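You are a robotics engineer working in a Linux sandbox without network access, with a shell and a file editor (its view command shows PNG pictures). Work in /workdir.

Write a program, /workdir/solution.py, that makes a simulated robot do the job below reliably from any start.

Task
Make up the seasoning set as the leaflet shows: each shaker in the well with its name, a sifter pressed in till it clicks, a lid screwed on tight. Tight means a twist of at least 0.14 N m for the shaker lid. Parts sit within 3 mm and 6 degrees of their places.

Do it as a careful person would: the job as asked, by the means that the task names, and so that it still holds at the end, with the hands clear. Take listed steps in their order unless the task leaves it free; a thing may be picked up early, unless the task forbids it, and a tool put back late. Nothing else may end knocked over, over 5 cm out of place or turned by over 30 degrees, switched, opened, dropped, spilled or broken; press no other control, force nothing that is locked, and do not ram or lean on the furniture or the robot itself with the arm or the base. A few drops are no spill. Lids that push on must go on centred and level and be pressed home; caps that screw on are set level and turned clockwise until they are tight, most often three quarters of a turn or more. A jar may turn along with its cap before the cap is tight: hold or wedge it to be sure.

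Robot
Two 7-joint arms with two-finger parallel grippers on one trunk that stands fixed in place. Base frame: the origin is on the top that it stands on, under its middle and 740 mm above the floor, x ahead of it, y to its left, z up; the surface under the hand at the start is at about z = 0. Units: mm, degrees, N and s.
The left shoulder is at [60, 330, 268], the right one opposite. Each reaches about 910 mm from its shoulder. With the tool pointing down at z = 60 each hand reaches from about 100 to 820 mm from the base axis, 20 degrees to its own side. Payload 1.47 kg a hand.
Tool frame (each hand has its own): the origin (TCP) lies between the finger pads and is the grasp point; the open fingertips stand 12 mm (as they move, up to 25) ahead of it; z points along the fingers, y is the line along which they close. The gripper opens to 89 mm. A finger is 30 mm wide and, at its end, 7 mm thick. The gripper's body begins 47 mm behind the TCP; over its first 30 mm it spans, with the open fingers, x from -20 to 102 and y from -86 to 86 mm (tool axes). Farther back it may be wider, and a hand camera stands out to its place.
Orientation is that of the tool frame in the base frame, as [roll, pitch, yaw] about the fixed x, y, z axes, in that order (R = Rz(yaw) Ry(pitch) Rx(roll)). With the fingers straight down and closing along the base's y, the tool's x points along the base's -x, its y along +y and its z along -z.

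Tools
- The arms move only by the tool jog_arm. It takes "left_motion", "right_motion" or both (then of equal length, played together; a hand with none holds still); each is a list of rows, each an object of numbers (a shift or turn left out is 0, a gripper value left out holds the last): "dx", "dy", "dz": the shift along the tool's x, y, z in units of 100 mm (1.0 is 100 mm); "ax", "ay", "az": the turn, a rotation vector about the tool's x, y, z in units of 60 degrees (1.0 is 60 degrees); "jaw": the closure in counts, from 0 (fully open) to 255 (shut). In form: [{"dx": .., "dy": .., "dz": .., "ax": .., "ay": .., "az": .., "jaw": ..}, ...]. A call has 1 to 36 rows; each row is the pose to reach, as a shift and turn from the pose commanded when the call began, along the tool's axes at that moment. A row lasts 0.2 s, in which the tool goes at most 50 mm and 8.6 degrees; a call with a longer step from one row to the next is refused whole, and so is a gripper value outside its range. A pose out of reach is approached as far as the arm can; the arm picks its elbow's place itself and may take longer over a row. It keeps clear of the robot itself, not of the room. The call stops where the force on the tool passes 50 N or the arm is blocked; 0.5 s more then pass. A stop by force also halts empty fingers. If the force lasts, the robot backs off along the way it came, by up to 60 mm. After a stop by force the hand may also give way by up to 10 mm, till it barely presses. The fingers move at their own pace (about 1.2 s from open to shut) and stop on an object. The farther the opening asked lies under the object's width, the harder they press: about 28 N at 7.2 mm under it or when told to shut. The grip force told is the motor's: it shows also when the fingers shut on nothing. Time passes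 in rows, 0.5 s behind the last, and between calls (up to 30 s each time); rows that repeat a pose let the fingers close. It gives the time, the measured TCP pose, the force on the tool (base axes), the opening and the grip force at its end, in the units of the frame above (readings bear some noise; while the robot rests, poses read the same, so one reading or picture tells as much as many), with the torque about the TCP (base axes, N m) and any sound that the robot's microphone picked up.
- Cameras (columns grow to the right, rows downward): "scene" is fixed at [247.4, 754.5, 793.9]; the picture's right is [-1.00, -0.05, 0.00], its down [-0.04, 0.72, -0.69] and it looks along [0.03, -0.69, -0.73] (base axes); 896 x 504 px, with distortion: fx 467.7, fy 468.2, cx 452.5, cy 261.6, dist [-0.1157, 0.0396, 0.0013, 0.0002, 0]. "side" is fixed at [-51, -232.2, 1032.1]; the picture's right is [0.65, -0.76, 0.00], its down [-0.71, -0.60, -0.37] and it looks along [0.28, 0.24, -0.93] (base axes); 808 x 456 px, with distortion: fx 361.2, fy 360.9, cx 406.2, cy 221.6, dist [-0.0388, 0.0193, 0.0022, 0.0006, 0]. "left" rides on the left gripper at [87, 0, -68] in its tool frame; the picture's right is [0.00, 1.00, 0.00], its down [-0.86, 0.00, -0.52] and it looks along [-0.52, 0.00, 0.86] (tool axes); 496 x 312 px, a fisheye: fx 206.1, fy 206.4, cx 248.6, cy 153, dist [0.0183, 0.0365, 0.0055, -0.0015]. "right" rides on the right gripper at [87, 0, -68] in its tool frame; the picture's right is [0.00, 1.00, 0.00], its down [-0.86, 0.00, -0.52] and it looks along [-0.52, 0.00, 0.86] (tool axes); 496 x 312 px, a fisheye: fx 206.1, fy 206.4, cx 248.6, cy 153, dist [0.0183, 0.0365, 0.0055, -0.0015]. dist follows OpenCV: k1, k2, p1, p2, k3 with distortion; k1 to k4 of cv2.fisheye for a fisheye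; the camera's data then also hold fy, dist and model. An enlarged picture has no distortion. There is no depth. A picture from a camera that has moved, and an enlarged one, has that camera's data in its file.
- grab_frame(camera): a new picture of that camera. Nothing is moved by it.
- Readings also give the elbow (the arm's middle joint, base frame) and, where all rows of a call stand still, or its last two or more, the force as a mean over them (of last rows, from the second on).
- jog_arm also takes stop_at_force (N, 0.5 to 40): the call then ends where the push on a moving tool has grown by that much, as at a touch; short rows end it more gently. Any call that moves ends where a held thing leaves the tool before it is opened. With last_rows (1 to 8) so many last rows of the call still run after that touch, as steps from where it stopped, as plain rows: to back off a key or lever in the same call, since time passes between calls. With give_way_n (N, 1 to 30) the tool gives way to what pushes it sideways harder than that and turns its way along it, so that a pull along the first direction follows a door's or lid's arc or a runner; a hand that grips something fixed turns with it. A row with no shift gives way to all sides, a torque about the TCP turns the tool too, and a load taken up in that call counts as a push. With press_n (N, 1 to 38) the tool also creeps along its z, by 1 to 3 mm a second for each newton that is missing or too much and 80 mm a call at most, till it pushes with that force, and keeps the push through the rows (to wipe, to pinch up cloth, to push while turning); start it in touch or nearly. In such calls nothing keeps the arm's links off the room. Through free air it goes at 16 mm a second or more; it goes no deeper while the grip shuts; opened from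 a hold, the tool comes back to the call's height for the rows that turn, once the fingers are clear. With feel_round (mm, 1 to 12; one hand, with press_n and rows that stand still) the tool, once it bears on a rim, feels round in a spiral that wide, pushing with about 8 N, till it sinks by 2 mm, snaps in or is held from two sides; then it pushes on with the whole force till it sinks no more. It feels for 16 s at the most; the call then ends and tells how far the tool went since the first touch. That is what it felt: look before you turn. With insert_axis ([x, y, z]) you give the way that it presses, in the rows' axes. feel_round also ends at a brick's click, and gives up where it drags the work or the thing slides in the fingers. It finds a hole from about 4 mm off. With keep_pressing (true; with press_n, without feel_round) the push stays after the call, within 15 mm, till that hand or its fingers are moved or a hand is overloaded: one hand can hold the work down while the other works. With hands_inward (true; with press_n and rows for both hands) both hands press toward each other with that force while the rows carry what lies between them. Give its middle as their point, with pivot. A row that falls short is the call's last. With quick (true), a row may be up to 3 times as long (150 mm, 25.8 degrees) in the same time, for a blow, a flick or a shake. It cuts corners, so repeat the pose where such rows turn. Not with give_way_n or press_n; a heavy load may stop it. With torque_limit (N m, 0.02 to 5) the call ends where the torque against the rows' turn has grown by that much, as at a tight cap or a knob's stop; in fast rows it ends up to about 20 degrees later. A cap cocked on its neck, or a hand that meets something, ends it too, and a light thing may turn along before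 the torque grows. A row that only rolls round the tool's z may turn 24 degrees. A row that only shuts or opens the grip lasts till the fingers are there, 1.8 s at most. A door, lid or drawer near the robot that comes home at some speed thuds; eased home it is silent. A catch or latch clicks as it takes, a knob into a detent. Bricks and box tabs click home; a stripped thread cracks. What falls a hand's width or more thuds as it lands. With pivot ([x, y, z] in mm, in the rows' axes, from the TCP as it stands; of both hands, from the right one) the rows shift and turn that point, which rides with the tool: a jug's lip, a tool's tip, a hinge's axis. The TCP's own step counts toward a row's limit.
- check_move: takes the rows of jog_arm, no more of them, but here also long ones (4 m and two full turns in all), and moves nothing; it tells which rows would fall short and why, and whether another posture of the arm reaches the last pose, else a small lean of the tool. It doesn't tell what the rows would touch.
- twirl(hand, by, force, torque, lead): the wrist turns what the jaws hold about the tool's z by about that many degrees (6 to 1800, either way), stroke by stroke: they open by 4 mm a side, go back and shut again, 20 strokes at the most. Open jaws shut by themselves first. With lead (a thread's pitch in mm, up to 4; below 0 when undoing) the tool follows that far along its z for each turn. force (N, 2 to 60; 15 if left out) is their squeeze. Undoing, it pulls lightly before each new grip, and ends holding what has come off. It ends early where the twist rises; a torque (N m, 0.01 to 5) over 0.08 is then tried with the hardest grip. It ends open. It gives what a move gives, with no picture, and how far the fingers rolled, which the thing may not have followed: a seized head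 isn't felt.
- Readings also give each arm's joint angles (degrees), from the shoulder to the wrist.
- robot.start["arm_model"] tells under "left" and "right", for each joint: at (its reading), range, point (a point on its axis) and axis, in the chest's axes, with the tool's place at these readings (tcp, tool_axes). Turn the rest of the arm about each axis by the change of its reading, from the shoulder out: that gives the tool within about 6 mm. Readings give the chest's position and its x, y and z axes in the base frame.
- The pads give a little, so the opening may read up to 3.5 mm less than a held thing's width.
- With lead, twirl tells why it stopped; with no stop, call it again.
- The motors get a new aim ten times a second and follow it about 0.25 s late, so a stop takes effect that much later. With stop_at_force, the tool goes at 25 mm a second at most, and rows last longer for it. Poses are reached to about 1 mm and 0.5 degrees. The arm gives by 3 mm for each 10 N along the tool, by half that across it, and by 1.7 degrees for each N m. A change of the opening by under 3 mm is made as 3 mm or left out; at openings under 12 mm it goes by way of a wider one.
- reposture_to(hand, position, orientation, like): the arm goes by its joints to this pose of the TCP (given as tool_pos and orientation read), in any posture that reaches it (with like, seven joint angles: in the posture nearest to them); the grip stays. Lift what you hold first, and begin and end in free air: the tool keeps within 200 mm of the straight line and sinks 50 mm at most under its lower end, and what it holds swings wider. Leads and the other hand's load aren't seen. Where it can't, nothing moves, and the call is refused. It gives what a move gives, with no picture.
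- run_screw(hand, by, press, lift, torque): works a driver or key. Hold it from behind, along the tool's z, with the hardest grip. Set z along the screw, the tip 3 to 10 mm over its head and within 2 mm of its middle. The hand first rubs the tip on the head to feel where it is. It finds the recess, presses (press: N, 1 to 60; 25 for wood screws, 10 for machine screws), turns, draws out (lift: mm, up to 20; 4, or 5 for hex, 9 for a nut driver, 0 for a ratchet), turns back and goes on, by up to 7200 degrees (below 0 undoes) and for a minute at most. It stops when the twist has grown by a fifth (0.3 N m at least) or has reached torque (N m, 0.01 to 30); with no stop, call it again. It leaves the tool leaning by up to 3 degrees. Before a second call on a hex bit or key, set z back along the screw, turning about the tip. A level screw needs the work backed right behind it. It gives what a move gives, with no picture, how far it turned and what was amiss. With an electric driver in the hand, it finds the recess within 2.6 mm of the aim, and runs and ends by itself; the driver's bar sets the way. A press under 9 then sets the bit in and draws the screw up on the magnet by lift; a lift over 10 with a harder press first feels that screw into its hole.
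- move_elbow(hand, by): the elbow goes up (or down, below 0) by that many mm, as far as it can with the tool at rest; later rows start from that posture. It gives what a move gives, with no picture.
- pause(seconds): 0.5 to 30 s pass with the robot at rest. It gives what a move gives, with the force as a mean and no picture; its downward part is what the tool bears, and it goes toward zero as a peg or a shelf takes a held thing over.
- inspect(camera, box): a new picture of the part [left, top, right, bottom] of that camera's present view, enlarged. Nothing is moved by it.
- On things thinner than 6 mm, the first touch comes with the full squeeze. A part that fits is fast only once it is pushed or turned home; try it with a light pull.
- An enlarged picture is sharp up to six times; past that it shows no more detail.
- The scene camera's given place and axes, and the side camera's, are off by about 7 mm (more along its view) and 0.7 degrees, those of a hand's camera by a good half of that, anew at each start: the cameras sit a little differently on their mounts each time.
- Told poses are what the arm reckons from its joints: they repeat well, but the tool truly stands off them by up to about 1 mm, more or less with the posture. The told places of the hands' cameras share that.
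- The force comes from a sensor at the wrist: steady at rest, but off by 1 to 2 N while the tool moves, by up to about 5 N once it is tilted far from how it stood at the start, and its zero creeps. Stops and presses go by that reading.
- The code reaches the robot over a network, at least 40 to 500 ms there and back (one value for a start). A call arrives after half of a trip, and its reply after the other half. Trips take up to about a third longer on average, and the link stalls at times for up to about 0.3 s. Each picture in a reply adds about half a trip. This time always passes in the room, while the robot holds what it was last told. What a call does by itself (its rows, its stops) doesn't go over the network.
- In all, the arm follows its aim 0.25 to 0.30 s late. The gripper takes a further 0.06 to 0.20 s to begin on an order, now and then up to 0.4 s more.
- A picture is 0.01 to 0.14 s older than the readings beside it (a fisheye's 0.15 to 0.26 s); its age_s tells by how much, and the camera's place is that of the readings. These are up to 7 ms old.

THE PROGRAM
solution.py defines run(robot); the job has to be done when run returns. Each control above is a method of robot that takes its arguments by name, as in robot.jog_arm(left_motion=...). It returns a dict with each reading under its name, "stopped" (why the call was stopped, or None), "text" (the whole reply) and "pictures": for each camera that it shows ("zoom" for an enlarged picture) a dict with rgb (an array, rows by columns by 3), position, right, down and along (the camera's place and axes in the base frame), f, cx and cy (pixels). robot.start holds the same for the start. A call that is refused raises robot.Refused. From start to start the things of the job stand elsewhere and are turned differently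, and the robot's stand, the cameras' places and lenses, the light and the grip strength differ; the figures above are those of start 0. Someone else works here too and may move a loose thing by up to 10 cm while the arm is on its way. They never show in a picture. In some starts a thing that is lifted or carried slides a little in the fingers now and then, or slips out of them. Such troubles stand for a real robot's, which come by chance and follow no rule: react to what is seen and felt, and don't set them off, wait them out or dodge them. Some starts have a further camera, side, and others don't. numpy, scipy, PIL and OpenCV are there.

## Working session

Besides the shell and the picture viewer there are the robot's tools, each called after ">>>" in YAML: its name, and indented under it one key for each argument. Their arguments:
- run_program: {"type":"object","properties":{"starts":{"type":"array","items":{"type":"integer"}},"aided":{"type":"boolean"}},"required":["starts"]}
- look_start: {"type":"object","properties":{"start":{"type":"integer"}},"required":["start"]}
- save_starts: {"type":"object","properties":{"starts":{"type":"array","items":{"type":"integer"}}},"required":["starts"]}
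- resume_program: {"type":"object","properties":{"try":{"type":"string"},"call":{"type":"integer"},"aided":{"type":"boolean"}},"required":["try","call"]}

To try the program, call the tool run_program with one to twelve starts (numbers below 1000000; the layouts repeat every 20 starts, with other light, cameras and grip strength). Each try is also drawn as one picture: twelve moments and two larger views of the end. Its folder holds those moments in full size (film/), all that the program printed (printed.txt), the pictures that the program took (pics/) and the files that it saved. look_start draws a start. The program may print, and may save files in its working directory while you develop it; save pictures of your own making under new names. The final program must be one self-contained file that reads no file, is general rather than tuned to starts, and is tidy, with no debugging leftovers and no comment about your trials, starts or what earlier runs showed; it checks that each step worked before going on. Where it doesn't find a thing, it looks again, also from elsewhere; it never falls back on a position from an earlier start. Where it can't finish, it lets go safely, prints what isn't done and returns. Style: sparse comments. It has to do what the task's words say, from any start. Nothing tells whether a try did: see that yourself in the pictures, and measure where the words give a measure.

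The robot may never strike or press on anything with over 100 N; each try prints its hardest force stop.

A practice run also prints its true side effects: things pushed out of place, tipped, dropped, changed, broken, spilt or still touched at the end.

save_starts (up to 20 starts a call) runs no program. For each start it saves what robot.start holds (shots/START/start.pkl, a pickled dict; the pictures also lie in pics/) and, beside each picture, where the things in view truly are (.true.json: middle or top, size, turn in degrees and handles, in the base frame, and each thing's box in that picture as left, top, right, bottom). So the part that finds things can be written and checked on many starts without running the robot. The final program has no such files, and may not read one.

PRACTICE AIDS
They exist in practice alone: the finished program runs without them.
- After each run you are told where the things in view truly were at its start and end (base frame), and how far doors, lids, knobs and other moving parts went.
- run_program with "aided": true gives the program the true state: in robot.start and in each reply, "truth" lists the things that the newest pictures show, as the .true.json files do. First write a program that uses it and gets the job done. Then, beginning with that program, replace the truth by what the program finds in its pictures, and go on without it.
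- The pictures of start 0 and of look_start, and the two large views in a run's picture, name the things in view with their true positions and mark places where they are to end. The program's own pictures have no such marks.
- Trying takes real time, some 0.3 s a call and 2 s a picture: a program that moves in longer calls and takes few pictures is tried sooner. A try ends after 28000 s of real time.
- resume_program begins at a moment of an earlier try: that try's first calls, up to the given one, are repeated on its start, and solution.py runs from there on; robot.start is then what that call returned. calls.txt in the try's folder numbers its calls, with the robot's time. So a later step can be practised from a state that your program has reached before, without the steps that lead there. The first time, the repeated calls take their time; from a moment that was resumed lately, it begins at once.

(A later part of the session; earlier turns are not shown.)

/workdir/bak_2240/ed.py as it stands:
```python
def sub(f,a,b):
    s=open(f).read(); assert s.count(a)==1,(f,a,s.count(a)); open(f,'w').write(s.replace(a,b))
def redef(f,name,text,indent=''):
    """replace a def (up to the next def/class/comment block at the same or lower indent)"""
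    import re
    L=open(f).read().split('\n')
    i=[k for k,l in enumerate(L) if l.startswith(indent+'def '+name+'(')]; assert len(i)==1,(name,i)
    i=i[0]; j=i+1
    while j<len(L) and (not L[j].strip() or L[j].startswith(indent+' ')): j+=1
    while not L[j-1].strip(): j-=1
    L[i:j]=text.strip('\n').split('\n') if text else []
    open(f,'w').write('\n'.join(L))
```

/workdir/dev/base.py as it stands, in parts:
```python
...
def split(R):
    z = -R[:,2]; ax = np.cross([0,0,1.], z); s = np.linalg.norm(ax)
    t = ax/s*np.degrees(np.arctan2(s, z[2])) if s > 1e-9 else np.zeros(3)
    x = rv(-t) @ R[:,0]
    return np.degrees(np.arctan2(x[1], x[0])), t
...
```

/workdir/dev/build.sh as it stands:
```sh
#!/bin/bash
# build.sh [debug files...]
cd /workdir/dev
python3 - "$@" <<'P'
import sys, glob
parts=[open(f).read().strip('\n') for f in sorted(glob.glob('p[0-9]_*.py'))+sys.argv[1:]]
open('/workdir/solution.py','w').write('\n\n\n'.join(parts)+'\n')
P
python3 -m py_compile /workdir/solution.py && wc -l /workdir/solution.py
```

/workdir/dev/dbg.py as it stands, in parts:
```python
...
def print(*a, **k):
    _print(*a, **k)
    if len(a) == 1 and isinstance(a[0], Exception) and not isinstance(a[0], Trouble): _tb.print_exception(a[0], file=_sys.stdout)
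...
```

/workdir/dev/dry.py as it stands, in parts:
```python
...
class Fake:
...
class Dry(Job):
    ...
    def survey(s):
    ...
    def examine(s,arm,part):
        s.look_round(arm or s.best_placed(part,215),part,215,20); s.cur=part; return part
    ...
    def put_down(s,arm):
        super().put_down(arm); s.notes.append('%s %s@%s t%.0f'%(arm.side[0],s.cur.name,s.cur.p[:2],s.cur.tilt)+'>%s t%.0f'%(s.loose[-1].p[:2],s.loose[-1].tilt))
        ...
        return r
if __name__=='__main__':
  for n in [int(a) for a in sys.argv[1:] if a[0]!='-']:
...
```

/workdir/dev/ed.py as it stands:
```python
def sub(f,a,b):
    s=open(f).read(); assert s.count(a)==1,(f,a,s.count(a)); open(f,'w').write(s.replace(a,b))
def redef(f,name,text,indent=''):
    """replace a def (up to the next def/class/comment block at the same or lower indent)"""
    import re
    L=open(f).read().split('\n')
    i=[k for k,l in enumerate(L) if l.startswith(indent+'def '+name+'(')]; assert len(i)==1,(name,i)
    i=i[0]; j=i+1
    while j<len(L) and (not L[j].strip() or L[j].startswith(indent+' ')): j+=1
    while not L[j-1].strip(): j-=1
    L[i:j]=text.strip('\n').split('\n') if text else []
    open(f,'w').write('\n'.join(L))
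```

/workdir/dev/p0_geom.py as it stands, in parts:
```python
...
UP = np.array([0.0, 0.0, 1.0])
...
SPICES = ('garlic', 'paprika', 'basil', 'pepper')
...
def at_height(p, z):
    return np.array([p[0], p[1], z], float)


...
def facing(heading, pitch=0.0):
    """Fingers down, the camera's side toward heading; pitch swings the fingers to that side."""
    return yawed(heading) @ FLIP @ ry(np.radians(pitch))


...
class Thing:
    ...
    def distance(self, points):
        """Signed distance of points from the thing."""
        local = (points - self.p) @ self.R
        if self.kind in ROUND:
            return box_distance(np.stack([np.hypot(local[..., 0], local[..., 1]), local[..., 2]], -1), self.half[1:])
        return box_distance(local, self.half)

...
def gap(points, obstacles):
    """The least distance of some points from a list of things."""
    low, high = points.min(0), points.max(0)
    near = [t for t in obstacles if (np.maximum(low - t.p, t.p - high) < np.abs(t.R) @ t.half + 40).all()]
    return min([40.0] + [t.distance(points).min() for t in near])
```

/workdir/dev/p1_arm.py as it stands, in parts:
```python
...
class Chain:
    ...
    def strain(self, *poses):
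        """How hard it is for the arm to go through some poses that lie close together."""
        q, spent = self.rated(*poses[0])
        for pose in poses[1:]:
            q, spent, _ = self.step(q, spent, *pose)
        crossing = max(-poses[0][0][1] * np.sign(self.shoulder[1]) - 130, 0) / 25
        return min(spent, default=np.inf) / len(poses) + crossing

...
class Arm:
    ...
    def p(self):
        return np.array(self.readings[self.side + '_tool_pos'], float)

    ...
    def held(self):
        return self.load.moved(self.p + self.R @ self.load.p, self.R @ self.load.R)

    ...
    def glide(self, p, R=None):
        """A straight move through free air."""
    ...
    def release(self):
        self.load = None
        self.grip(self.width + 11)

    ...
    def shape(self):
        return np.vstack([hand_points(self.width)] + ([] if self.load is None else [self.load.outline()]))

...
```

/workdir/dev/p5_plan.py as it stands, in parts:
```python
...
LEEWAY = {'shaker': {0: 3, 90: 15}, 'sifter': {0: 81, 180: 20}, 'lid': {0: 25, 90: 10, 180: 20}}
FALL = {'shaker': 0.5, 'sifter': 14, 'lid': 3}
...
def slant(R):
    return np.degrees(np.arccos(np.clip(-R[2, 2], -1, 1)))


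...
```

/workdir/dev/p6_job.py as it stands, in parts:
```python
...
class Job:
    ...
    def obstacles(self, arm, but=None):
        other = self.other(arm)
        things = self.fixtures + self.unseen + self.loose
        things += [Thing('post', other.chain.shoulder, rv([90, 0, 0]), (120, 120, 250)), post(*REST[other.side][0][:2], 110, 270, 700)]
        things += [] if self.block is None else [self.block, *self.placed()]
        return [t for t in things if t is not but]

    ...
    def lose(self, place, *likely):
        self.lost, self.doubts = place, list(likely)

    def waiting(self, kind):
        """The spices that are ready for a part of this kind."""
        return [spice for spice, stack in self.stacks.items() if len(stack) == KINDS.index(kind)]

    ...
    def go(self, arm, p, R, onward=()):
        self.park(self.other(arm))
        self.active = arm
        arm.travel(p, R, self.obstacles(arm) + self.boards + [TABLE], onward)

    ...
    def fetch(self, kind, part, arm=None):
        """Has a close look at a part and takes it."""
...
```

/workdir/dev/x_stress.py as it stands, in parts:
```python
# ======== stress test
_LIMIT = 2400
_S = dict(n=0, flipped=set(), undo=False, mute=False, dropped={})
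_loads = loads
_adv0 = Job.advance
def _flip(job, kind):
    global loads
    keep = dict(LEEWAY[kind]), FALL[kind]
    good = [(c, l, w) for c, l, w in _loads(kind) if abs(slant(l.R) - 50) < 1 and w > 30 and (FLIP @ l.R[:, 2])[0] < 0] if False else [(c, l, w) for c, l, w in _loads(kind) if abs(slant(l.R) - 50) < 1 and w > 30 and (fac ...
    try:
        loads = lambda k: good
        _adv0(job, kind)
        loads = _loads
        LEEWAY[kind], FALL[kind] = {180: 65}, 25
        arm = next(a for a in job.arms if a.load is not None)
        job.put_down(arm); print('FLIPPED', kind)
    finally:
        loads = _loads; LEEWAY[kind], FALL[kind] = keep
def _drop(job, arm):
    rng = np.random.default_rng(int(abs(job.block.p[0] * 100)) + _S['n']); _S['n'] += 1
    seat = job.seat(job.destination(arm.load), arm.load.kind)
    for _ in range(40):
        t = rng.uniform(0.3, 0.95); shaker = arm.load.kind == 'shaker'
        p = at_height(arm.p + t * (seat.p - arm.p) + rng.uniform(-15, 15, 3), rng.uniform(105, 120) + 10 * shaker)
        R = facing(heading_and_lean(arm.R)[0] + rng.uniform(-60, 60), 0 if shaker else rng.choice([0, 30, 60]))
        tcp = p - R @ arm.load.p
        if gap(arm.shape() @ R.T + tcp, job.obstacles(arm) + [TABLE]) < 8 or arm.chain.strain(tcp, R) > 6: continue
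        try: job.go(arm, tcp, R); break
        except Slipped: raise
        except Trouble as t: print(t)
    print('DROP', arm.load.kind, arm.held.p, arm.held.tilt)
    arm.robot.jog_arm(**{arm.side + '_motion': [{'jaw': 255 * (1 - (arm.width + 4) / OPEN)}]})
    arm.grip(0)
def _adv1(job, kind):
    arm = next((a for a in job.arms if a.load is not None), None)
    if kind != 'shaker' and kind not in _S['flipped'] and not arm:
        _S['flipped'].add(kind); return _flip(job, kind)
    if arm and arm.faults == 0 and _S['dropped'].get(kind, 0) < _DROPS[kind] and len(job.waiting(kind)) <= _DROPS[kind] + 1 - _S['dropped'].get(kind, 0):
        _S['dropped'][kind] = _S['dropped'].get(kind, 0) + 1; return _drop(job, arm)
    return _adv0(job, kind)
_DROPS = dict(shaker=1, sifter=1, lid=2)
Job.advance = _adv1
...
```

```bash
cd /workdir/dev; python3 - <<'E'
exec(open('ed.py').read())
redef('x_stress.py','_flip','''
def _flip(job, kind):
    global loads
    keep = dict(LEEWAY[kind]), FALL[kind]
    good = [(c, l, w) for c, l, w in _loads(kind) if 39 < slant(l.R) < 61 and w > 30 and (facing(0, -60) @ l.R)[2, 2] < -0.15]
    part = min((t for t in job.loose if t.kind == kind), key=lambda t: np.linalg.norm(t.p - (300, -150, 0)))
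    part = job.examine(None, part)
    try:
        loads = lambda k: good + []
        job.onward = lambda t: {a: 0 for a in job.arms}
        job.examine = lambda a, t: t
        job.fetch(kind, part)
        loads = _loads
        LEEWAY[kind], FALL[kind] = {180: 80}, 90
        arm = next(a for a in job.arms if a.load is not None)
        job.put_down(arm); print('FLIPPED', kind)
    finally:
        loads = _loads; LEEWAY[kind], FALL[kind] = keep; del job.onward, job.examine
''')
sub('x_stress.py',"""    if kind != 'shaker' and kind not in _S['flipped'] and not arm:
        _S['flipped'].add(kind); return _flip(job, kind)
""","""    if kind != 'shaker' and (kind, len(job.waiting(kind))) not in _S['flipped'] and len(job.waiting(kind)) in (4, 3) and not arm:
        _S['flipped'].add((kind, len(job.waiting(kind)))); return _flip(job, kind)
""")
sub('x_stress.py','_LIMIT = 2400','_LIMIT = 3000')
sub('x_stress.py','arm.chain.strain(tcp, R)','arm.chain.strain((tcp, R))')
sub('x_stress.py',"dict(shaker=1, sifter=1, lid=2)","dict(shaker=1, sifter=1, lid=1)")
E
cat > t_fl.py <<'E'
import sys; A=sys.argv[1:]; sys.argv=sys.argv[:1]
exec(open('dry.py').read().split("if __name__")[0])
s=open('x_stress.py').read(); exec(s[:s.index('def _drop')])
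f=Fake(2); j=Dry(f,None); j.survey(); j.stacks={s:['shaker'] for s in SPICES}; j.loose=[t for t in j.loose if t.kind!='shaker']
for kind in ('sifter','lid'):
    _flip(j,kind); print(j.notes, j.active.p, slant(j.active.R)); j.stacks={s:['shaker','sifter'] for s in SPICES}
E
timeout 300 python3 t_fl.py
```

```text
Traceback (most recent call last):
  File "/workdir/dev/t_fl.py", line 6, in <module>
    _flip(j,kind); print(j.notes, j.active.p, slant(j.active.R)); j.stacks={s:['shaker','sifter'] for s in SPICES}
    ~~~~~^^^^^^^^
  File "<string>", line 22, in _flip
  File "<string>", line 65, in put_down
  File "/workdir/dev/p6_job.py", line 304, in put_down
    rest = self.first_reached(itertools.chain(choice, anywhere), reach)
  File "/workdir/dev/p6_job.py", line 92, in first_reached
    raise Trouble(reason)
Trouble: there is no pose for it
```

```bash
cd /workdir/dev; python3 - <<'E'
exec(open('ed.py').read())
sub('x_stress.py',"""        LEEWAY[kind], FALL[kind] = {180: 80}, 90
        arm = next(a for a in job.arms if a.load is not None)
        job.put_down(arm); print('FLIPPED', kind)
""","""        arm = next(a for a in job.arms if a.load is not None)
        rng = np.random.default_rng(len(job.loose))
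        for _ in range(3000):
            R = facing(rng.uniform(0, 360), -60); p = rng.uniform((200, -300, 0), (420, 500, 0))
            p[2] = 20 - (arm.shape() @ R.T)[:, 2].min()
            if gap(arm.shape() @ R.T + p, job.obstacles(arm)) < 18 or min(t.distance(at_height(p, 15)) for t in job.obstacles(arm)) < 45 or arm.chain.strain((p, R)) > 12: continue
            try: job.go(arm, p, R); break
            except Slipped: raise
            except Trouble as t: print(t)
        print('FLIP', kind, arm.held.p, arm.held.tilt)
        place = arm.held.p; arm.release(); arm.glide(arm.p + 60 * UP); job.lose(place)
""")
E
timeout 300 python3 t_fl.py && ./build.sh dbg.py
```

```text
FLIP sifter [ 181. -147.   84.] 99.99999999993072
[] [ 206. -153.  147.] 59.99999999993071
FLIP lid [ 339. -179.   85.] 99.99999999993072
[] [ 317. -176.  147.] 59.99999999993072
1770 /workdir/solution.py
```

>>> run_program:
  starts: [210,211,214,215,216,218]
  aided: true

```text
start 210: the program ran to its end; ended at 976 s after 592 calls; force stops 0; side effects: none; picture: runs/023_start210/film.png
truly, at the start (base frame, mm): seasoning block middle [299.0, 193.0, 15.0], turned -85.0 degrees; garlic shaker middle [337.0, 568.0, 46.0], turned -1.0 degrees; paprika shaker middle [274.0, 473.0, 46.0], turned 14.0 degrees; basil shaker middle [391.0, 391.0, 46.0], turned -75.0 degrees; pepper shaker middle [348.0, 502.0, 46.0], turned -68.0 degrees; sifter middle [253.0, -43.0, 16.0], turned 90.0 degrees; sifter middle [253.0, -218.0, 16.0], turned -115.0 degrees; sifter middle [311.0, -50.0, 16.0], turned 155.0 degrees; sifter middle [328.0, -166.0, 16.0], turned 37.0 degrees; shaker lid middle [181.0, -221.0, 10.0], turned -76.0 degrees; shaker lid middle [400.0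, -112.0, 20.0], turned 156.0 degrees; shaker lid middle [390.0, -7.0, 20.0], turned 176.0 degrees; shaker lid middle [386.0, -230.0, 19.0], turned -91.0 degrees; seasoning set leaflet middle [571.0, 238.0, 133.0], turned -83.0 degrees; lid board middle [325.0, -115.0, 5.0], turned -90.0 degrees; shaker board middle [320.0, 480.0, 5.0], turned -90.0 degrees
truly, at the end (base frame, mm): seasoning block middle [299.0, 193.0, 15.0], turned -85.0 degrees; garlic shaker middle [300.0, 306.0, 46.0], turned -84.0 degrees; paprika shaker middle [307.0, 231.0, 46.0], turned -176.0 degrees; basil shaker middle [314.0, 157.0, 46.0], turned 95.0 degrees; pepper shaker middle [321.0, 82.0, 46.0], turned -84.0 degrees; sifter middle [307.0, 231.0, 81.0], turned 49.0 degrees; sifter middle [321.0, 82.0, 81.0], turned -54.0 degrees; sifter middle [300.0, 306.0, 81.0], turned 171.0 degrees; sifter middle [314.0, 157.0, 81.0], turned -84.0 degrees; shaker lid middle [314.0, 157.0, 80.0], turned 2.0 degrees; shaker lid middle [300.0, 306.0, 80.0], turned 64.0 degrees; shaker lid middle [307.0, 231.0, 80.0], turned 85.0 degrees; shaker lid middle [321.0, 82.0, 80.0], turned 20.0 degrees; shaker board middle [320.0, 480.0, 5.0], turned -90.0 degrees; basil plant middle [625.0, -411.0, 125.0], turned -90.0 degrees; lid board middle [325.0, -115.0, 5.0], turned -90.0 degrees
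7] lean [0. 0.]
#479 t682 cpu0.7 gauge_load: load [-0.8  0.7 19.3] lean [-0.1 -0.1] | truth shaker lid d=[-0.3 -0.9 -0.1] tilt 1 yaw -98.0
#480 t682 cpu0.1 gauge_seat: paprika [307.7 230.4  80. ] head 5
   felt down to [307.3 230.3  85.7] short of goal [-0.5 -0.1  8.7] F [0.1, 0.2, -0.1]  | truth shaker lid d=[-0.7 -0.7 -0.3] tilt 0 yaw -98.0
   #488 insert/screw_lid twirl [307.4 232.1  99.1] w 60.8 the twist at the wrist rose to the torque asked for ['fingers rolled: 557.0', 'strokes: 5']
#488 t734 cpu0.0 done: paprika lid
#498 t748 cpu1.4 examine: left lid [ 181.6 -221.2    9.9] tilt 0.0 yaw 8.2 s0.00 m0.81 | truth shaker lid d=[ 0.6 -0.2 -0.1] tilt 0 yaw -76.0
#505 t768 cpu0.0 take: left p [ 184.4 -220.2   30.7] head 23 slant 10 w 41.1 seen m0.91 load [ 0.7  0.  20.9] lean [  0. -10.]
#512 t782 cpu0.8 put_down: lid [ 170.1 -119.6   10. ] tilt 0.0 yaw -75.0 s0.00 m0.00 slant 10
#525 t804 cpu2.7 examine: left lid [ 170.6 -120.3    9.9] tilt 0.0 yaw -171.1 s0.00 m0.85 | truth shaker lid d=[ 0.6 -0.3 -0.1] tilt 0 yaw -160.0
#532 t816 cpu0.0 take: left p [ 169.8 -120.8   28.8] head 24 slant 0 w 42.1 seen m0.84 load [ 0.2  0.  18.7] lean [0. 0.]
#538 t823 cpu0.8 gauge_load: load [ 0.6  0.9 18.7] lean [0.2 0.1] | truth shaker lid d=[-0.4 -0.4  0.1] tilt 0 yaw -178.0
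#539 t823 cpu0.1 gauge_seat: basil [314.4 156.   80. ] head 6
   felt down to [314.1 155.7  86.3] short of goal [-0.2 -0.4  9.3] F [-0.4, 0.2, 0.0]  | truth shaker lid d=[ 0.1 -0.3  0.3] tilt 0 yaw -178.0
   #546 insert/screw_lid twirl [314.5 157.3  99.2] w 61.9 the twist at the wrist rose to the torque asked for ['fingers rolled: 530.0', 'strokes: 5']
#546 t874 cpu0.0 done: basil lid
#559 t892 cpu1.1 examine: right lid [ 385.3 -228.2   19.4] tilt 29.3 yaw -102.5 s1.06 m0.84 | truth shaker lid d=[-0.7  1.8  0.4] tilt 28 yaw -91.0
#567 t905 cpu0.0 take: right p [ 385.3 -238.    35.8] head -101 slant 29 w 41.1 seen m0.95 load [-0.2  0.  19.5] lean [0. 0.]
#573 t914 cpu0.6 gauge_load: load [ 2.8  1.7 18.6] lean [ 0.7 -1.8] | truth shaker lid d=[-1.2  1.4  0. ] tilt 2 yaw -162.0
#574 t914 cpu0.1 gauge_seat: pepper [320.8  83.7  80. ] head -174
   felt down to [320.8  83.8  85.9] short of goal [-0.2  0.1  9. ] F [0.2, -1.1, 0.6]  | truth shaker lid d=[-1.2  1.8 -0.1] tilt 0 yaw -162.0
   #586 insert/screw_lid twirl [319.2  80.5 101.3] w 60.8 the twist at the wrist rose to the torque asked for ['fingers rolled: 528.0', 'strokes: 5']
#586 t969 cpu0.0 done: pepper lid
calls 592 pictures 93 real 653 cpu 89

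start 211: the program ran to its end; ended at 1198 s after 701 calls; force stops 0; side effects: none; picture: runs/023_start211/film.png
truly, at the start (base frame, mm): seasoning block middle [299.0, 97.0, 15.0], turned -91.0 degrees; garlic shaker middle [355.0, 450.0, 46.0], turned -151.0 degrees; paprika shaker middle [247.0, 532.0, 21.0], turned -154.0 degrees; basil shaker middle [398.0, 314.0, 46.0], turned 62.0 degrees; pepper shaker middle [294.0, 305.0, 46.0], turned 41.0 degrees; sifter middle [253.0, -143.0, 16.0], turned 90.0 degrees; sifter middle [248.0, -254.0, 16.0], turned 86.0 degrees; sifter middle [325.0, -143.0, 16.0], turned 90.0 degrees; sifter middle [325.0, -215.0, 16.0], turned 90.0 degrees; shaker lid middle [183.0, -321.0, 10.0], turned -171.0 degrees; shaker lid middle [274.0, -336.0, 16.0], turned 117.0 degrees; shaker lid middle [383.0, -139.0, 20.0], turned -33.0 degrees; shaker lid middle [398.0, -334.0, 17.0], turned -154.0 degrees; seasoning set leaflet middle [567.0, 153.0, 133.0], turned -89.0 degrees; lid board middle [325.0, -215.0, 5.0], turned -90.0 degrees; shaker board middle [320.0, 380.0, 5.0], turned -90.0 degrees
truly, at the end (base frame, mm): seasoning block middle [299.0, 97.0, 15.0], turned -91.0 degrees; garlic shaker middle [313.0, 209.0, 46.0], turned -180.0 degrees; paprika shaker middle [312.0, 135.0, 46.0], turned 177.0 degrees; basil shaker middle [310.0, 60.0, 46.0], turned 1.0 degrees; pepper shaker middle [309.0, -15.0, 46.0], turned 179.0 degrees; sifter middle [312.0, 135.0, 81.0], turned 160.0 degrees; sifter middle [309.0, -15.0, 81.0], turned 58.0 degrees; sifter middle [313.0, 209.0, 81.0], turned -75.0 degrees; sifter middle [310.0, 60.0, 81.0], turned 121.0 degrees; shaker lid middle [309.0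, -15.0, 80.0], turned -154.0 degrees; shaker lid middle [310.0, 60.0, 80.0], turned 2.0 degrees; shaker lid middle [313.0, 209.0, 80.0], turned -58.0 degrees; shaker lid middle [312.0, 135.0, 80.0], turned 138.0 degrees; lid board middle [325.0, -215.0, 5.0], turned -90.0 degrees; shaker board middle [320.0, 380.0, 5.0], turned -90.0 degrees; basil plant middle [625.0, -511.0, 125.0], turned -90.0 degrees
l [311.6 134.8  98.8] w 60.7 the twist at the wrist rose to the torque asked for ['fingers rolled: 559.0', 'strokes: 5']
#589 t943 cpu0.0 done: paprika lid
#599 t960 cpu1.8 examine: right lid [ 273.1 -335.3   16.8] tilt 20.1 yaw -142.6 s1.21 m0.89 | truth shaker lid d=[-0.9  0.7  0.8] tilt 20 yaw 117.0
#607 t973 cpu0.0 take: right p [ 277.4 -338.1   36.1] head -124 slant 12 w 42.0 seen m0.81 load [-1.   0.  19.9] lean [ 0. 20.]
#615 t986 cpu0.5 put_down: lid [ 365.9 -285.    20. ] tilt 0.0 yaw -105.0 s0.00 m0.00 slant 20
#622 t999 cpu1.3 examine: right lid [ 364.4 -284.1   19.9] tilt 0.0 yaw -89.8 s0.00 m0.87 | truth shaker lid d=[-1.6  0.9 -0.1] tilt 0 yaw 151.0
#630 t1014 cpu0.0 take: right p [ 364.4 -283.8   38.6] head 150 slant 0 w 42.0 seen m0.89 load [-0.2 -0.  18.5] lean [0. 0.]
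#636 t1021 cpu0.6 gauge_load: load [ 0.2 -0.4 18.2] lean [-0.2  0.1] | truth shaker lid d=[-1.5 -0.   0.5] tilt 0 yaw 180.0
#637 t1021 cpu0.1 gauge_seat: basil [309.   59.8  80. ] head 179
   felt down to [309.2  60.1  86.4] short of goal [0.1 0.4 9.4] F [0.8, -0.3, 0.1]  | truth shaker lid d=[-1.8  0.1  0.4] tilt 0 yaw 180.0
   #642 insert/screw_lid twirl [310.2  59.8  99.2] w 61.9 the twist at the wrist rose to the torque asked for ['fingers rolled: 537.0', 'strokes: 5']
#642 t1071 cpu0.0 done: basil lid
#652 t1085 cpu1.4 examine: right lid [ 181.9 -320.7   10.2] tilt 0.0 yaw 5.2 s0.00 m0.88 | truth shaker lid d=[-1.1  0.3  0.2] tilt 0 yaw -171.0
#660 t1098 cpu0.0 take: right p [ 184.  -321.1   32.8] head 5 slant 30 w 42.0 seen m0.86 load [10.  -0.  20.3] lean [  0. -30.]
#668 t1112 cpu0.9 put_down: lid [ 350.3 -254.8   20. ] tilt 0.0 yaw 30.0 s0.00 m0.00 slant 30
#675 t1121 cpu1.1 examine: right lid [ 349.3 -254.3   20. ] tilt 0.0 yaw 11.5 s0.00 m0.90 | truth shaker lid d=[-1.7  0.7 -0. ] tilt 0 yaw -147.0
#682 t1133 cpu0.0 take: right p [ 349.9 -254.1   38.3] head -4 slant 0 w 41.5 seen m0.87 load [-0.3  0.  18.2] lean [0. 0.]
#687 t1140 cpu0.5 gauge_load: load [ 2.1 -0.3 18.5] lean [-0.1  0. ] | truth shaker lid d=[-1.7  0.3 -0.1] tilt 0 yaw 21.0
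#688 t1140 cpu0.1 gauge_seat: pepper [307.7 -15.6  80. ] head 164
   felt down to [307.4 -15.8  86. ] short of goal [-0.2 -0.3  9. ] F [0.4, 0.3, 0.5]  | truth shaker lid d=[-1.6  0.2  0. ] tilt 0 yaw 26.0
   #696 insert/screw_lid twirl [308.6 -14.9  99.5] w 60.7 the twist at the wrist rose to the torque asked for ['fingers rolled: 549.0', 'strokes: 5']
#696 t1192 cpu0.0 done: pepper lid
calls 701 pictures 113 real 795 cpu 122

start 214: the program ran to its end; ended at 1020 s after 610 calls; force stops 0; side effects: none; picture: runs/023_start214/film.png
truly, at the start (base frame, mm): seasoning block middle [312.0, 105.0, 15.0], turned -84.0 degrees; garlic shaker middle [388.0, 464.0, 46.0], turned -91.0 degrees; paprika shaker middle [281.0, 423.0, 46.0], turned 113.0 degrees; basil shaker middle [424.0, 389.0, 43.0], turned -44.0 degrees; pepper shaker middle [268.0, 358.0, 46.0], turned -92.0 degrees; sifter middle [253.0, -143.0, 16.0], turned 90.0 degrees; sifter middle [253.0, -215.0, 16.0], turned 90.0 degrees; sifter middle [367.0, -212.0, 16.0], turned -143.0 degrees; sifter middle [289.0, -288.0, 16.0], turned -93.0 degrees; shaker lid middle [228.0, -294.0, 20.0], turned 30.0 degrees; shaker lid middle [434.0, -209.0, 20.0], turned -61.0 degrees; shaker lid middle [313.0, -119.0, 20.0], turned 96.0 degrees; shaker lid middle [420.0, -330.0, 17.0], turned -146.0 degrees; seasoning set leaflet middle [564.0, 96.0, 133.0], turned -89.0 degrees; lid board middle [325.0, -215.0, 5.0], turned -90.0 degrees; shaker board middle [313.0, 405.0, 5.0], turned -88.0 degrees
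truly, at the end (base frame, mm): seasoning block middle [312.0, 105.0, 15.0], turned -84.0 degrees; garlic shaker middle [312.0, 218.0, 46.0], turned -175.0 degrees; paprika shaker middle [321.0, 143.0, 46.0], turned 7.0 degrees; basil shaker middle [328.0, 69.0, 46.0], turned -83.0 degrees; pepper shaker middle [336.0, -6.0, 46.0], turned 6.0 degrees; sifter middle [312.0, 218.0, 81.0], turned -115.0 degrees; sifter middle [336.0, -6.0, 81.0], turned 20.0 degrees; sifter middle [321.0, 143.0, 81.0], turned 67.0 degrees; sifter middle [328.0, 69.0, 81.0], turned -128.0 degrees; shaker lid middle [328.0, 69.0, 80.0], turned -132.0 degrees; shaker lid middle [321.0, 143.0, 80.0], turned -112.0 degrees; shaker lid middle [312.0, 218.0, 80.0], turned 59.0 degrees; shaker lid middle [336.0, -6.0, 80.0], turned -118.0 degrees; lid board middle [325.0, -215.0, 5.0], turned -90.0 degrees; shaker board middle [313.0, 405.0, 5.0], turned -88.0 degrees; basil plant middle [625.0, -511.0, 125.0], turned -90.0 degrees
 [-0.6 -0.  18.8] lean [0. 0.]
#494 t731 cpu0.4 gauge_load: load [-3.7  0.3 19. ] lean [1.1 1.5] | truth shaker lid d=[1.9 0.9 0.4] tilt 2 yaw 67.0
#495 t731 cpu0.1 gauge_seat: paprika [323.3 143.2  80. ] head 171
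   felt down to [323.1 143.   85.9] short of goal [-0.2 -0.3  8.9] F [-0.6, -0.3, 0.7]  | truth shaker lid d=[ 2.1 -0.  -0.1] tilt 0 yaw 67.0
   #502 insert/screw_lid twirl [322.4 142.5 102.3] w 60.8 the twist at the wrist rose to the torque asked for ['fingers rolled: 538.0', 'strokes: 5']
#502 t782 cpu0.0 done: paprika lid
#521 t810 cpu2.1 examine: left lid [ 227.2 -294.1   20.4] tilt 0.0 yaw -10.8 s0.00 m0.86 | truth shaker lid d=[-0.8 -0.1  0.4] tilt 0 yaw 30.0
#529 t824 cpu0.0 take: left p [ 228.1 -295.5   39. ] head -11 slant 0 w 41.2 seen m0.56 load [ 0.4 -0.  18.2] lean [0. 0.]
#535 t830 cpu0.6 gauge_load: load [-1.3 -0.6 19.1] lean [-0.1  0. ] | truth shaker lid d=[-0.9 -0.6 -0.3] tilt 0 yaw 48.0
#536 t830 cpu0.1 gauge_seat: basil [328.4  68.7  80. ] head 6
   felt down to [328.2  68.6  85.8] short of goal [-0.2 -0.1  8.8] F [-0.2, -0.2, -0.1]  | truth shaker lid d=[-0.8 -0.4 -0.2] tilt 0 yaw 48.0
   #549 insert/screw_lid twirl [328.1  68.2  98.7] w 60.8 the twist at the wrist rose to the torque asked for ['fingers rolled: 525.0', 'strokes: 5']
#549 t886 cpu0.0 done: basil lid
#562 t904 cpu1.5 examine: right lid [ 422.5 -329.3   17.6] tilt 21.2 yaw -91.0 s1.19 m0.89 | truth shaker lid d=[2.5 0.7 0.6] tilt 21 yaw -146.0
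#569 t915 cpu0.0 take: right p [ 425.2 -330.1   38.5] head 91 slant 5 w 42.0 seen m0.57 load [ 1.1 -0.  20.9] lean [  0. -20.]
#576 t928 cpu0.6 put_down: lid [ 394.4 -285.2   20. ] tilt 0.0 yaw 180.0 s0.00 m0.00 slant 20
#582 t935 cpu1.4 examine: right lid [ 395.4 -285.6   20.3] tilt 0.0 yaw 114.1 s0.00 m0.78 | truth shaker lid d=[2.4 0.4 0.3] tilt 0 yaw 124.0
#592 t954 cpu0.0 take: right p [ 395.5 -285.4   39.2] head -111 slant 0 w 41.6 seen m0.95 load [ 0.1  0.  19.1] lean [0. 0.]
#598 t964 cpu0.5 gauge_load: load [-1.5 -0.2 19.2] lean [-0.3  0.2] | truth shaker lid d=[2.5 0.9 0.1] tilt 0 yaw 61.0
#599 t964 cpu0.1 gauge_seat: pepper [338.8  -4.9  80. ] head -174
   felt down to [338.8  -4.9  86. ] short of goal [ 0.  -0.1  9. ] F [-1.0, -0.8, 0.8]  | truth shaker lid d=[ 1.8  0.1 -0. ] tilt 0 yaw 61.0
   #605 insert/screw_lid twirl [336.1  -5.3 100. ] w 62.0 the twist at the wrist rose to the torque asked for ['fingers rolled: 529.0', 'strokes: 5']
#605 t1013 cpu0.0 done: pepper lid
calls 610 pictures 95 real 668 cpu 81

start 215: the program ran to its end; ended at 1347 s after 828 calls; force stops 0; side effects: none; picture: runs/023_start215/film.png
truly, at the start (base frame, mm): seasoning block middle [305.0, 90.0, 15.0], turned -90.0 degrees; garlic shaker middle [429.0, 268.0, 21.0], turned -55.0 degrees; paprika shaker middle [254.0, 418.0, 46.0], turned -115.0 degrees; basil shaker middle [317.0, 333.0, 46.0], turned 79.0 degrees; pepper shaker middle [249.0, 528.0, 21.0], turned 97.0 degrees; sifter middle [253.0, -143.0, 16.0], turned 90.0 degrees; sifter middle [265.0, -249.0, 16.0], turned 94.0 degrees; sifter middle [306.0, -171.0, 16.0], turned 180.0 degrees; sifter middle [428.0, -302.0, 16.0], turned -18.0 degrees; shaker lid middle [199.0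, -311.0, 15.0], turned 53.0 degrees; shaker lid middle [325.0, -319.0, 20.0], turned 147.0 degrees; shaker lid middle [403.0, -96.0, 17.0], turned 24.0 degrees; shaker lid middle [444.0, -191.0, 17.0], turned 67.0 degrees; seasoning set leaflet middle [582.0, 120.0, 133.0], turned -91.0 degrees; lid board middle [325.0, -215.0, 5.0], turned -90.0 degrees; shaker board middle [305.0, 394.0, 5.0], turned -81.0 degrees
truly, at the end (base frame, mm): seasoning block middle [305.0, 90.0, 15.0], turned -90.0 degrees; garlic shaker middle [317.0, 203.0, 46.0], turned -179.0 degrees; paprika shaker middle [317.0, 128.0, 46.0], turned 91.0 degrees; basil shaker middle [318.0, 52.0, 46.0], turned -1.0 degrees; pepper shaker middle [317.0, -23.0, 46.0], turned 1.0 degrees; sifter middle [317.0, 203.0, 81.0], turned 136.0 degrees; sifter middle [317.0, -23.0, 81.0], turned -104.0 degrees; sifter middle [317.0, 128.0, 81.0], turned 17.0 degrees; sifter middle [318.0, 52.0, 81.0], turned -107.0 degrees; shaker lid middle [317.0, -23.0, 80.0], turned -69.0 degrees; shaker lid middle [318.0, 52.0, 80.0], turned 59.0 degrees; shaker lid middle [317.0, 203.0, 80.0], turned -69.0 degrees; shaker lid middle [317.0, 128.0, 80.0], turned 65.0 degrees; lid board middle [325.0, -215.0, 5.0], turned -90.0 degrees; shaker board middle [305.0, 394.0, 5.0], turned -81.0 degrees; basil plant middle [625.0, -511.0, 125.0], turned -90.0 degrees
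0.]
#729 t1074 cpu0.6 gauge_load: load [ 1.8 -1.7 17.8] lean [ 0.5 -0.8] | truth shaker lid d=[-0.6 -1.3  0.9] tilt 1 yaw -116.0
#730 t1074 cpu0.1 gauge_seat: paprika [316.9 125.5  80. ] head 180
   felt down to [317.  125.9  86.4] short of goal [0.1 0.3 9.4] F [0.9, 0.2, 0.3]  | truth shaker lid d=[ 0.  -2.1  0.4] tilt 0 yaw -116.0
   #735 insert/screw_lid twirl [317.3 127.2  99.8] w 61.9 the twist at the wrist rose to the torque asked for ['fingers rolled: 547.0', 'strokes: 5']
#735 t1125 cpu0.0 done: paprika lid
#745 t1141 cpu1.1 examine: right lid [ 324.4 -320.5   20.4] tilt 0.0 yaw 87.5 s0.00 m0.88 | truth shaker lid d=[-0.6 -1.5  0.4] tilt 0 yaw 147.0
#753 t1155 cpu0.0 take: right p [ 324.  -320.3   39.2] head 88 slant 0 w 42.0 seen m0.90 load [-0.1  0.  18.8] lean [0. 0.]
#759 t1162 cpu0.4 gauge_load: load [ 1.9 -1.9 18.7] lean [ 0.  -0.2] | truth shaker lid d=[ 0.3 -1.5  0.1] tilt 0 yaw -120.0
#760 t1162 cpu0.1 gauge_seat: basil [317.5  51.   80. ] head 180
   felt down to [317.5  51.2  86.3] short of goal [0.1 0.2 9.3] F [0.3, 0.1, 0.6]  | truth shaker lid d=[-0.5 -1.8  0.3] tilt 0 yaw -120.0
   #771 insert/screw_lid twirl [317.3  52.1  98.9] w 62.9 the twist at the wrist rose to the torque asked for ['fingers rolled: 543.0', 'strokes: 5']
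#771 t1218 cpu0.0 done: basil lid
#780 t1231 cpu1.9 examine: right lid [ 198.2 -312.5   15.3] tilt 16.0 yaw 174.9 s1.11 m0.85 | truth shaker lid d=[-0.8 -1.5  0.3] tilt 16 yaw 53.0
#788 t1245 cpu0.0 take: right p [ 204.7 -311.2   34.2] head 10 slant 24 w 40.8 seen m0.92 load [ 1.3 -0.  20. ] lean [  0. -40.]
#796 t1259 cpu0.9 put_down: lid [ 349.9 -255.1   20. ] tilt 0.0 yaw -165.0 s0.00 m0.00 slant 35
#803 t1267 cpu1.5 examine: right lid [ 349.5 -256.    20.2] tilt 0.0 yaw -157.5 s0.00 m0.85 | truth shaker lid d=[-0.5 -2.   0.2] tilt 0 yaw 74.0
#811 t1283 cpu0.0 take: right p [ 349.8 -256.4   39.6] head 142 slant 0 w 41.3 seen m0.80 load [ 0.3 -0.  19.2] lean [0. 0.]
#816 t1290 cpu0.6 gauge_load: load [ 0.7 -1.5 19.4] lean [-0.1 -0.1] | truth shaker lid d=[-0.5 -1.9  0.7] tilt 0 yaw 110.0
#817 t1290 cpu0.1 gauge_seat: pepper [317.3 -23.8  80. ] head 180
   felt down to [317.5 -23.7  86.1] short of goal [0.2 0.1 9.1] F [0.4, -0.3, 0.5]  | truth shaker lid d=[-0.5 -1.7  0.1] tilt 0 yaw 110.0
   #823 insert/screw_lid twirl [317.4 -22.8 100.3] w 61.7 the twist at the wrist rose to the torque asked for ['fingers rolled: 547.0', 'strokes: 5']
#823 t1340 cpu0.0 done: pepper lid
calls 828 pictures 155 real 843 cpu 122

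start 216: the program ran to its end; ended at 1144 s after 630 calls; force stops 0; side effects: none; picture: runs/023_start216/film.png
truly, at the start (base frame, mm): seasoning block middle [314.0, 195.0, 15.0], turned -88.0 degrees; garlic shaker middle [410.0, 399.0, 46.0], turned -35.0 degrees; paprika shaker middle [254.0, 547.0, 46.0], turned -57.0 degrees; basil shaker middle [339.0, 449.0, 46.0], turned -114.0 degrees; pepper shaker middle [274.0, 434.0, 46.0], turned -94.0 degrees; sifter middle [253.0, -43.0, 16.0], turned 90.0 degrees; sifter middle [253.0, -115.0, 16.0], turned 90.0 degrees; sifter middle [391.0, -172.0, 16.0], turned -173.0 degrees; sifter middle [325.0, -115.0, 16.0], turned 90.0 degrees; shaker lid middle [205.0, -194.0, 17.0], turned -177.0 degrees; shaker lid middle [281.0, -171.0, 20.0], turned 14.0 degrees; shaker lid middle [390.0, -16.0, 20.0], turned 24.0 degrees; shaker lid middle [322.0, -31.0, 20.0], turned 87.0 degrees; seasoning set leaflet middle [574.0, 272.0, 133.0], turned -90.0 degrees; shaker board middle [320.0, 480.0, 5.0], turned -90.0 degrees; lid board middle [325.0, -115.0, 5.0], turned -90.0 degrees
truly, at the end (base frame, mm): seasoning block middle [314.0, 195.0, 15.0], turned -88.0 degrees; garlic shaker middle [322.0, 307.0, 46.0], turned 93.0 degrees; paprika shaker middle [325.0, 232.0, 46.0], turned 94.0 degrees; basil shaker middle [327.0, 158.0, 46.0], turned 91.0 degrees; pepper shaker middle [330.0, 83.0, 46.0], turned -178.0 degrees; sifter middle [327.0, 158.0, 81.0], turned 46.0 degrees; sifter middle [325.0, 232.0, 81.0], turned 153.0 degrees; sifter middle [330.0, 83.0, 81.0], turned 48.0 degrees; sifter middle [322.0, 307.0, 81.0], turned -102.0 degrees; shaker lid middle [330.0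, 83.0, 80.0], turned -132.0 degrees; shaker lid middle [327.0, 158.0, 80.0], turned -21.0 degrees; shaker lid middle [322.0, 307.0, 80.0], turned -18.0 degrees; shaker lid middle [325.0, 232.0, 80.0], turned 108.0 degrees; shaker board middle [320.0, 480.0, 5.0], turned -90.0 degrees; basil plant middle [625.0, -411.0, 125.0], turned -90.0 degrees; lid board middle [325.0, -115.0, 5.0], turned -90.0 degrees
an [0. 0.]
#522 t848 cpu0.7 gauge_load: load [-2.1 -0.2 18.7] lean [0.1 0.3] | truth shaker lid d=[-0.5  0.   0.7] tilt 0 yaw -73.0
#523 t848 cpu0.1 gauge_seat: paprika [324.3 232.5  80. ] head 2
   felt down to [324.1 232.4  86. ] short of goal [-0.2 -0.2  9. ] F [0.2, 0.1, 0.4]  | truth shaker lid d=[-0.9  0.4 -0. ] tilt 0 yaw -73.0
   #530 insert/screw_lid twirl [324.9 232.7  98.6] w 60.8 the twist at the wrist rose to the torque asked for ['fingers rolled: 534.0', 'strokes: 5']
#530 t902 cpu0.0 done: paprika lid
#542 t922 cpu1.1 examine: right lid [ 282.6 -170.7   19.8] tilt 0.0 yaw -68.4 s0.00 m0.88 | truth shaker lid d=[ 1.6  0.3 -0.2] tilt 0 yaw 14.0
#549 t936 cpu0.0 take: right p [ 282.9 -170.8   39.1] head 22 slant 0 w 41.5 seen m0.79 load [-0.2  0.  18.9] lean [0. 0.]
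#556 t945 cpu0.7 gauge_load: load [-2.4  0.2 18.8] lean [ 0.1 -0.1] | truth shaker lid d=[ 1.5 -0.4  0.3] tilt 0 yaw 158.0
#557 t945 cpu0.1 gauge_seat: basil [329.3 157.   80. ] head 167
   felt down to [329.4 157.3  86. ] short of goal [-0.   0.2  9. ] F [-0.4, -0.2, 0.9]  | truth shaker lid d=[ 1.4  0.3 -0. ] tilt 0 yaw 158.0
   #563 insert/screw_lid twirl [327.2 157.7 100.1] w 61.9 the twist at the wrist rose to the torque asked for ['fingers rolled: 527.0', 'strokes: 5']
#563 t997 cpu0.0 done: basil lid
#574 t1014 cpu1.6 examine: right lid [ 206.  -193.8   16.6] tilt 20.3 yaw 162.0 s1.17 m0.90 | truth shaker lid d=[ 1.   0.2 -0.4] tilt 21 yaw -177.0
#584 t1033 cpu0.0 take: right p [ 206.9 -189.    36.7] head 26 slant 15 w 41.5 seen m0.89 load [ 1.5  0.  20.7] lean [  0. -30.]
#591 t1046 cpu0.5 put_down: lid [ 275.6 -120.4   20. ] tilt 0.0 yaw -165.0 s0.00 m0.00 slant 30
#598 t1055 cpu1.0 examine: right lid [ 276.5 -121.3   19.9] tilt 0.0 yaw 34.4 s0.00 m0.88 | truth shaker lid d=[ 1.5 -0.3 -0.1] tilt 0 yaw -144.0
#605 t1068 cpu0.0 take: right p [ 277.3 -120.3   38.5] head -11 slant 0 w 40.8 seen m0.92 load [-0.4  0.  18.5] lean [0. 0.]
#610 t1076 cpu0.7 gauge_load: load [-3.2 -0.4 18.2] lean [-0.2  0.1] | truth shaker lid d=[1.3 0.  0.6] tilt 0 yaw 48.0
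#611 t1076 cpu0.1 gauge_seat: pepper [332.   82.3  80. ] head -178
   felt down to [331.9  82.5  86.7] short of goal [-0.   0.3  9.7] F [-0.1, -0.1, 0.8]  | truth shaker lid d=[ 1.9 -0.5  0.7] tilt 1 yaw 48.0
   #624 insert/screw_lid twirl [331.   83.5  99.5] w 60.8 the twist at the wrist rose to the torque asked for ['fingers rolled: 542.0', 'strokes: 5']
#624 t1135 cpu0.0 done: pepper lid
calls 630 pictures 100 real 735 cpu 97

start 218: the program ran to its end; ended at 1065 s after 598 calls; force stops 0; side effects: none; picture: runs/023_start218/film.png
truly, at the start (base frame, mm): seasoning block middle [305.0, 90.0, 15.0], turned -90.0 degrees; garlic shaker middle [349.0, 449.0, 46.0], turned 74.0 degrees; paprika shaker middle [255.0, 461.0, 46.0], turned -89.0 degrees; basil shaker middle [375.0, 304.0, 46.0], turned 30.0 degrees; pepper shaker middle [287.0, 300.0, 46.0], turned 123.0 degrees; sifter middle [253.0, -143.0, 16.0], turned 90.0 degrees; sifter middle [179.0, -295.0, 6.0], turned -90.0 degrees; sifter middle [332.0, -114.0, 16.0], turned -177.0 degrees; sifter middle [342.0, -210.0, 16.0], turned 165.0 degrees; shaker lid middle [253.0, -287.0, 20.0], turned 90.0 degrees; shaker lid middle [357.0, -303.0, 20.0], turned -9.0 degrees; shaker lid middle [395.0, -109.0, 20.0], turned -23.0 degrees; shaker lid middle [397.0, -215.0, 20.0], turned 90.0 degrees; seasoning set leaflet middle [575.0, 171.0, 133.0], turned -78.0 degrees; basil plant middle [625.0, -511.0, 125.0], turned -90.0 degrees; lid board middle [325.0, -215.0, 5.0], turned -90.0 degrees
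truly, at the end (base frame, mm): seasoning block middle [305.0, 90.0, 15.0], turned -90.0 degrees; garlic shaker middle [317.0, 203.0, 46.0], turned 179.0 degrees; paprika shaker middle [317.0, 128.0, 46.0], turned 179.0 degrees; basil shaker middle [317.0, 52.0, 46.0], turned -1.0 degrees; pepper shaker middle [317.0, -23.0, 46.0], turned -90.0 degrees; sifter middle [317.0, 128.0, 81.0], turned -120.0 degrees; sifter middle [317.0, -23.0, 81.0], turned 165.0 degrees; sifter middle [317.0, 203.0, 81.0], turned 135.0 degrees; sifter middle [317.0, 52.0, 81.0], turned -30.0 degrees; shaker lid middle [317.0, -23.0, 80.0], turned -149.0 degrees; shaker lid middle [317.0, 52.0, 80.0], turned 16.0 degrees; shaker lid middle [317.0, 203.0, 80.0], turned -126.0 degrees; shaker lid middle [317.0, 128.0, 80.0], turned -29.0 degrees; lid board middle [325.0, -215.0, 5.0], turned -90.0 degrees; shaker board middle [320.0, 380.0, 5.0], turned -90.0 degrees; basil plant middle [625.0, -511.0, 125.0], turned -90.0 degrees
2] tilt 0 yaw 90.0
#495 t797 cpu0.0 take: right p [ 398.6 -215.6   38.8] head 119 slant 0 w 42.1 seen m0.88 load [ 0.4  0.  18.6] lean [0. 0.]
#501 t805 cpu0.7 gauge_load: load [ 0.3  0.1 18.6] lean [-0.   0.1] | truth shaker lid d=[ 2.  -0.9  0.8] tilt 0 yaw 151.0
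#502 t805 cpu0.1 gauge_seat: paprika [319.1 126.6  80. ] head -180
   felt down to [318.9 126.7  86.1] short of goal [-0.1  0.1  9.1] F [0.1, 0.3, 0.5]  | truth shaker lid d=[ 0.9 -0.3  0.1] tilt 0 yaw 151.0
   #514 insert/screw_lid twirl [317.8 127.4  99.4] w 62.0 the twist at the wrist rose to the torque asked for ['fingers rolled: 547.0', 'strokes: 5']
#514 t862 cpu0.0 done: paprika lid
#524 t877 cpu1.5 examine: right lid [ 358.2 -303.3   20. ] tilt 0.0 yaw -9.8 s0.00 m0.86 | truth shaker lid d=[ 1.2 -0.3 -0. ] tilt 0 yaw -9.0
#531 t889 cpu0.0 take: right p [ 358.6 -303.6   39.3] head -25 slant 0 w 41.0 seen m0.95 load [-0.4 -0.  19.2] lean [0. 0.]
#537 t898 cpu0.7 gauge_load: load [-2.5 -0.3 19.2] lean [-0.1  0. ] | truth shaker lid d=[ 1.7  0.  -0.1] tilt 0 yaw -164.0
#538 t898 cpu0.1 gauge_seat: basil [319.1  52.6  80. ] head 180
   felt down to [318.9  52.4  86.1] short of goal [-0.3 -0.2  9.1] F [0.2, -0.2, 0.3]  | truth shaker lid d=[ 0.9 -0.6  0.1] tilt 0 yaw -164.0
   #546 insert/screw_lid twirl [317.1  52.2  99.2] w 60.8 the twist at the wrist rose to the torque asked for ['fingers rolled: 544.0', 'strokes: 5']
#546 t951 cpu0.0 done: basil lid
   !! fetch/examine/look_round/look/go/travel reposture_to reposture_to was refused: it found no way there; nothing moved
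   !! fetch/examine/look_round/look/go/travel reposture_to reposture_to was refused: it found no way there; nothing moved
#566 t978 cpu3.2 examine: left lid [ 252.4 -286.1   19.9] tilt 0.0 yaw 164.1 s0.00 m0.94 | truth shaker lid d=[-0.6  0.9 -0.1] tilt 0 yaw 90.0
#574 t994 cpu0.0 take: left p [ 252.  -285.2   39.1] head 59 slant 0 w 42.1 seen m0.57 load [-0.1  0.  18.8] lean [0. 0.]
#580 t1001 cpu0.6 gauge_load: load [-2.1 -0.4 19.3] lean [-0.2  0.2] | truth shaker lid d=[-0.8  0.9 -0.4] tilt 0 yaw 31.0
#581 t1001 cpu0.1 gauge_seat: pepper [316.9 -21.2  80. ] head 0
   felt down to [316.6 -21.9  85.7] short of goal [-0.4 -0.7  8.7] F [0.0, 0.4, -0.1]  | truth shaker lid d=[-1.4  0.1 -0.3] tilt 0 yaw 31.0
   #591 insert/screw_lid twirl [317.4 -22.1  99.8] w 62.0 the twist at the wrist rose to the torque asked for ['fingers rolled: 526.0', 'strokes: 5']
#591 t1056 cpu0.0 done: pepper lid
calls 598 pictures 93 real 694 cpu 92
```

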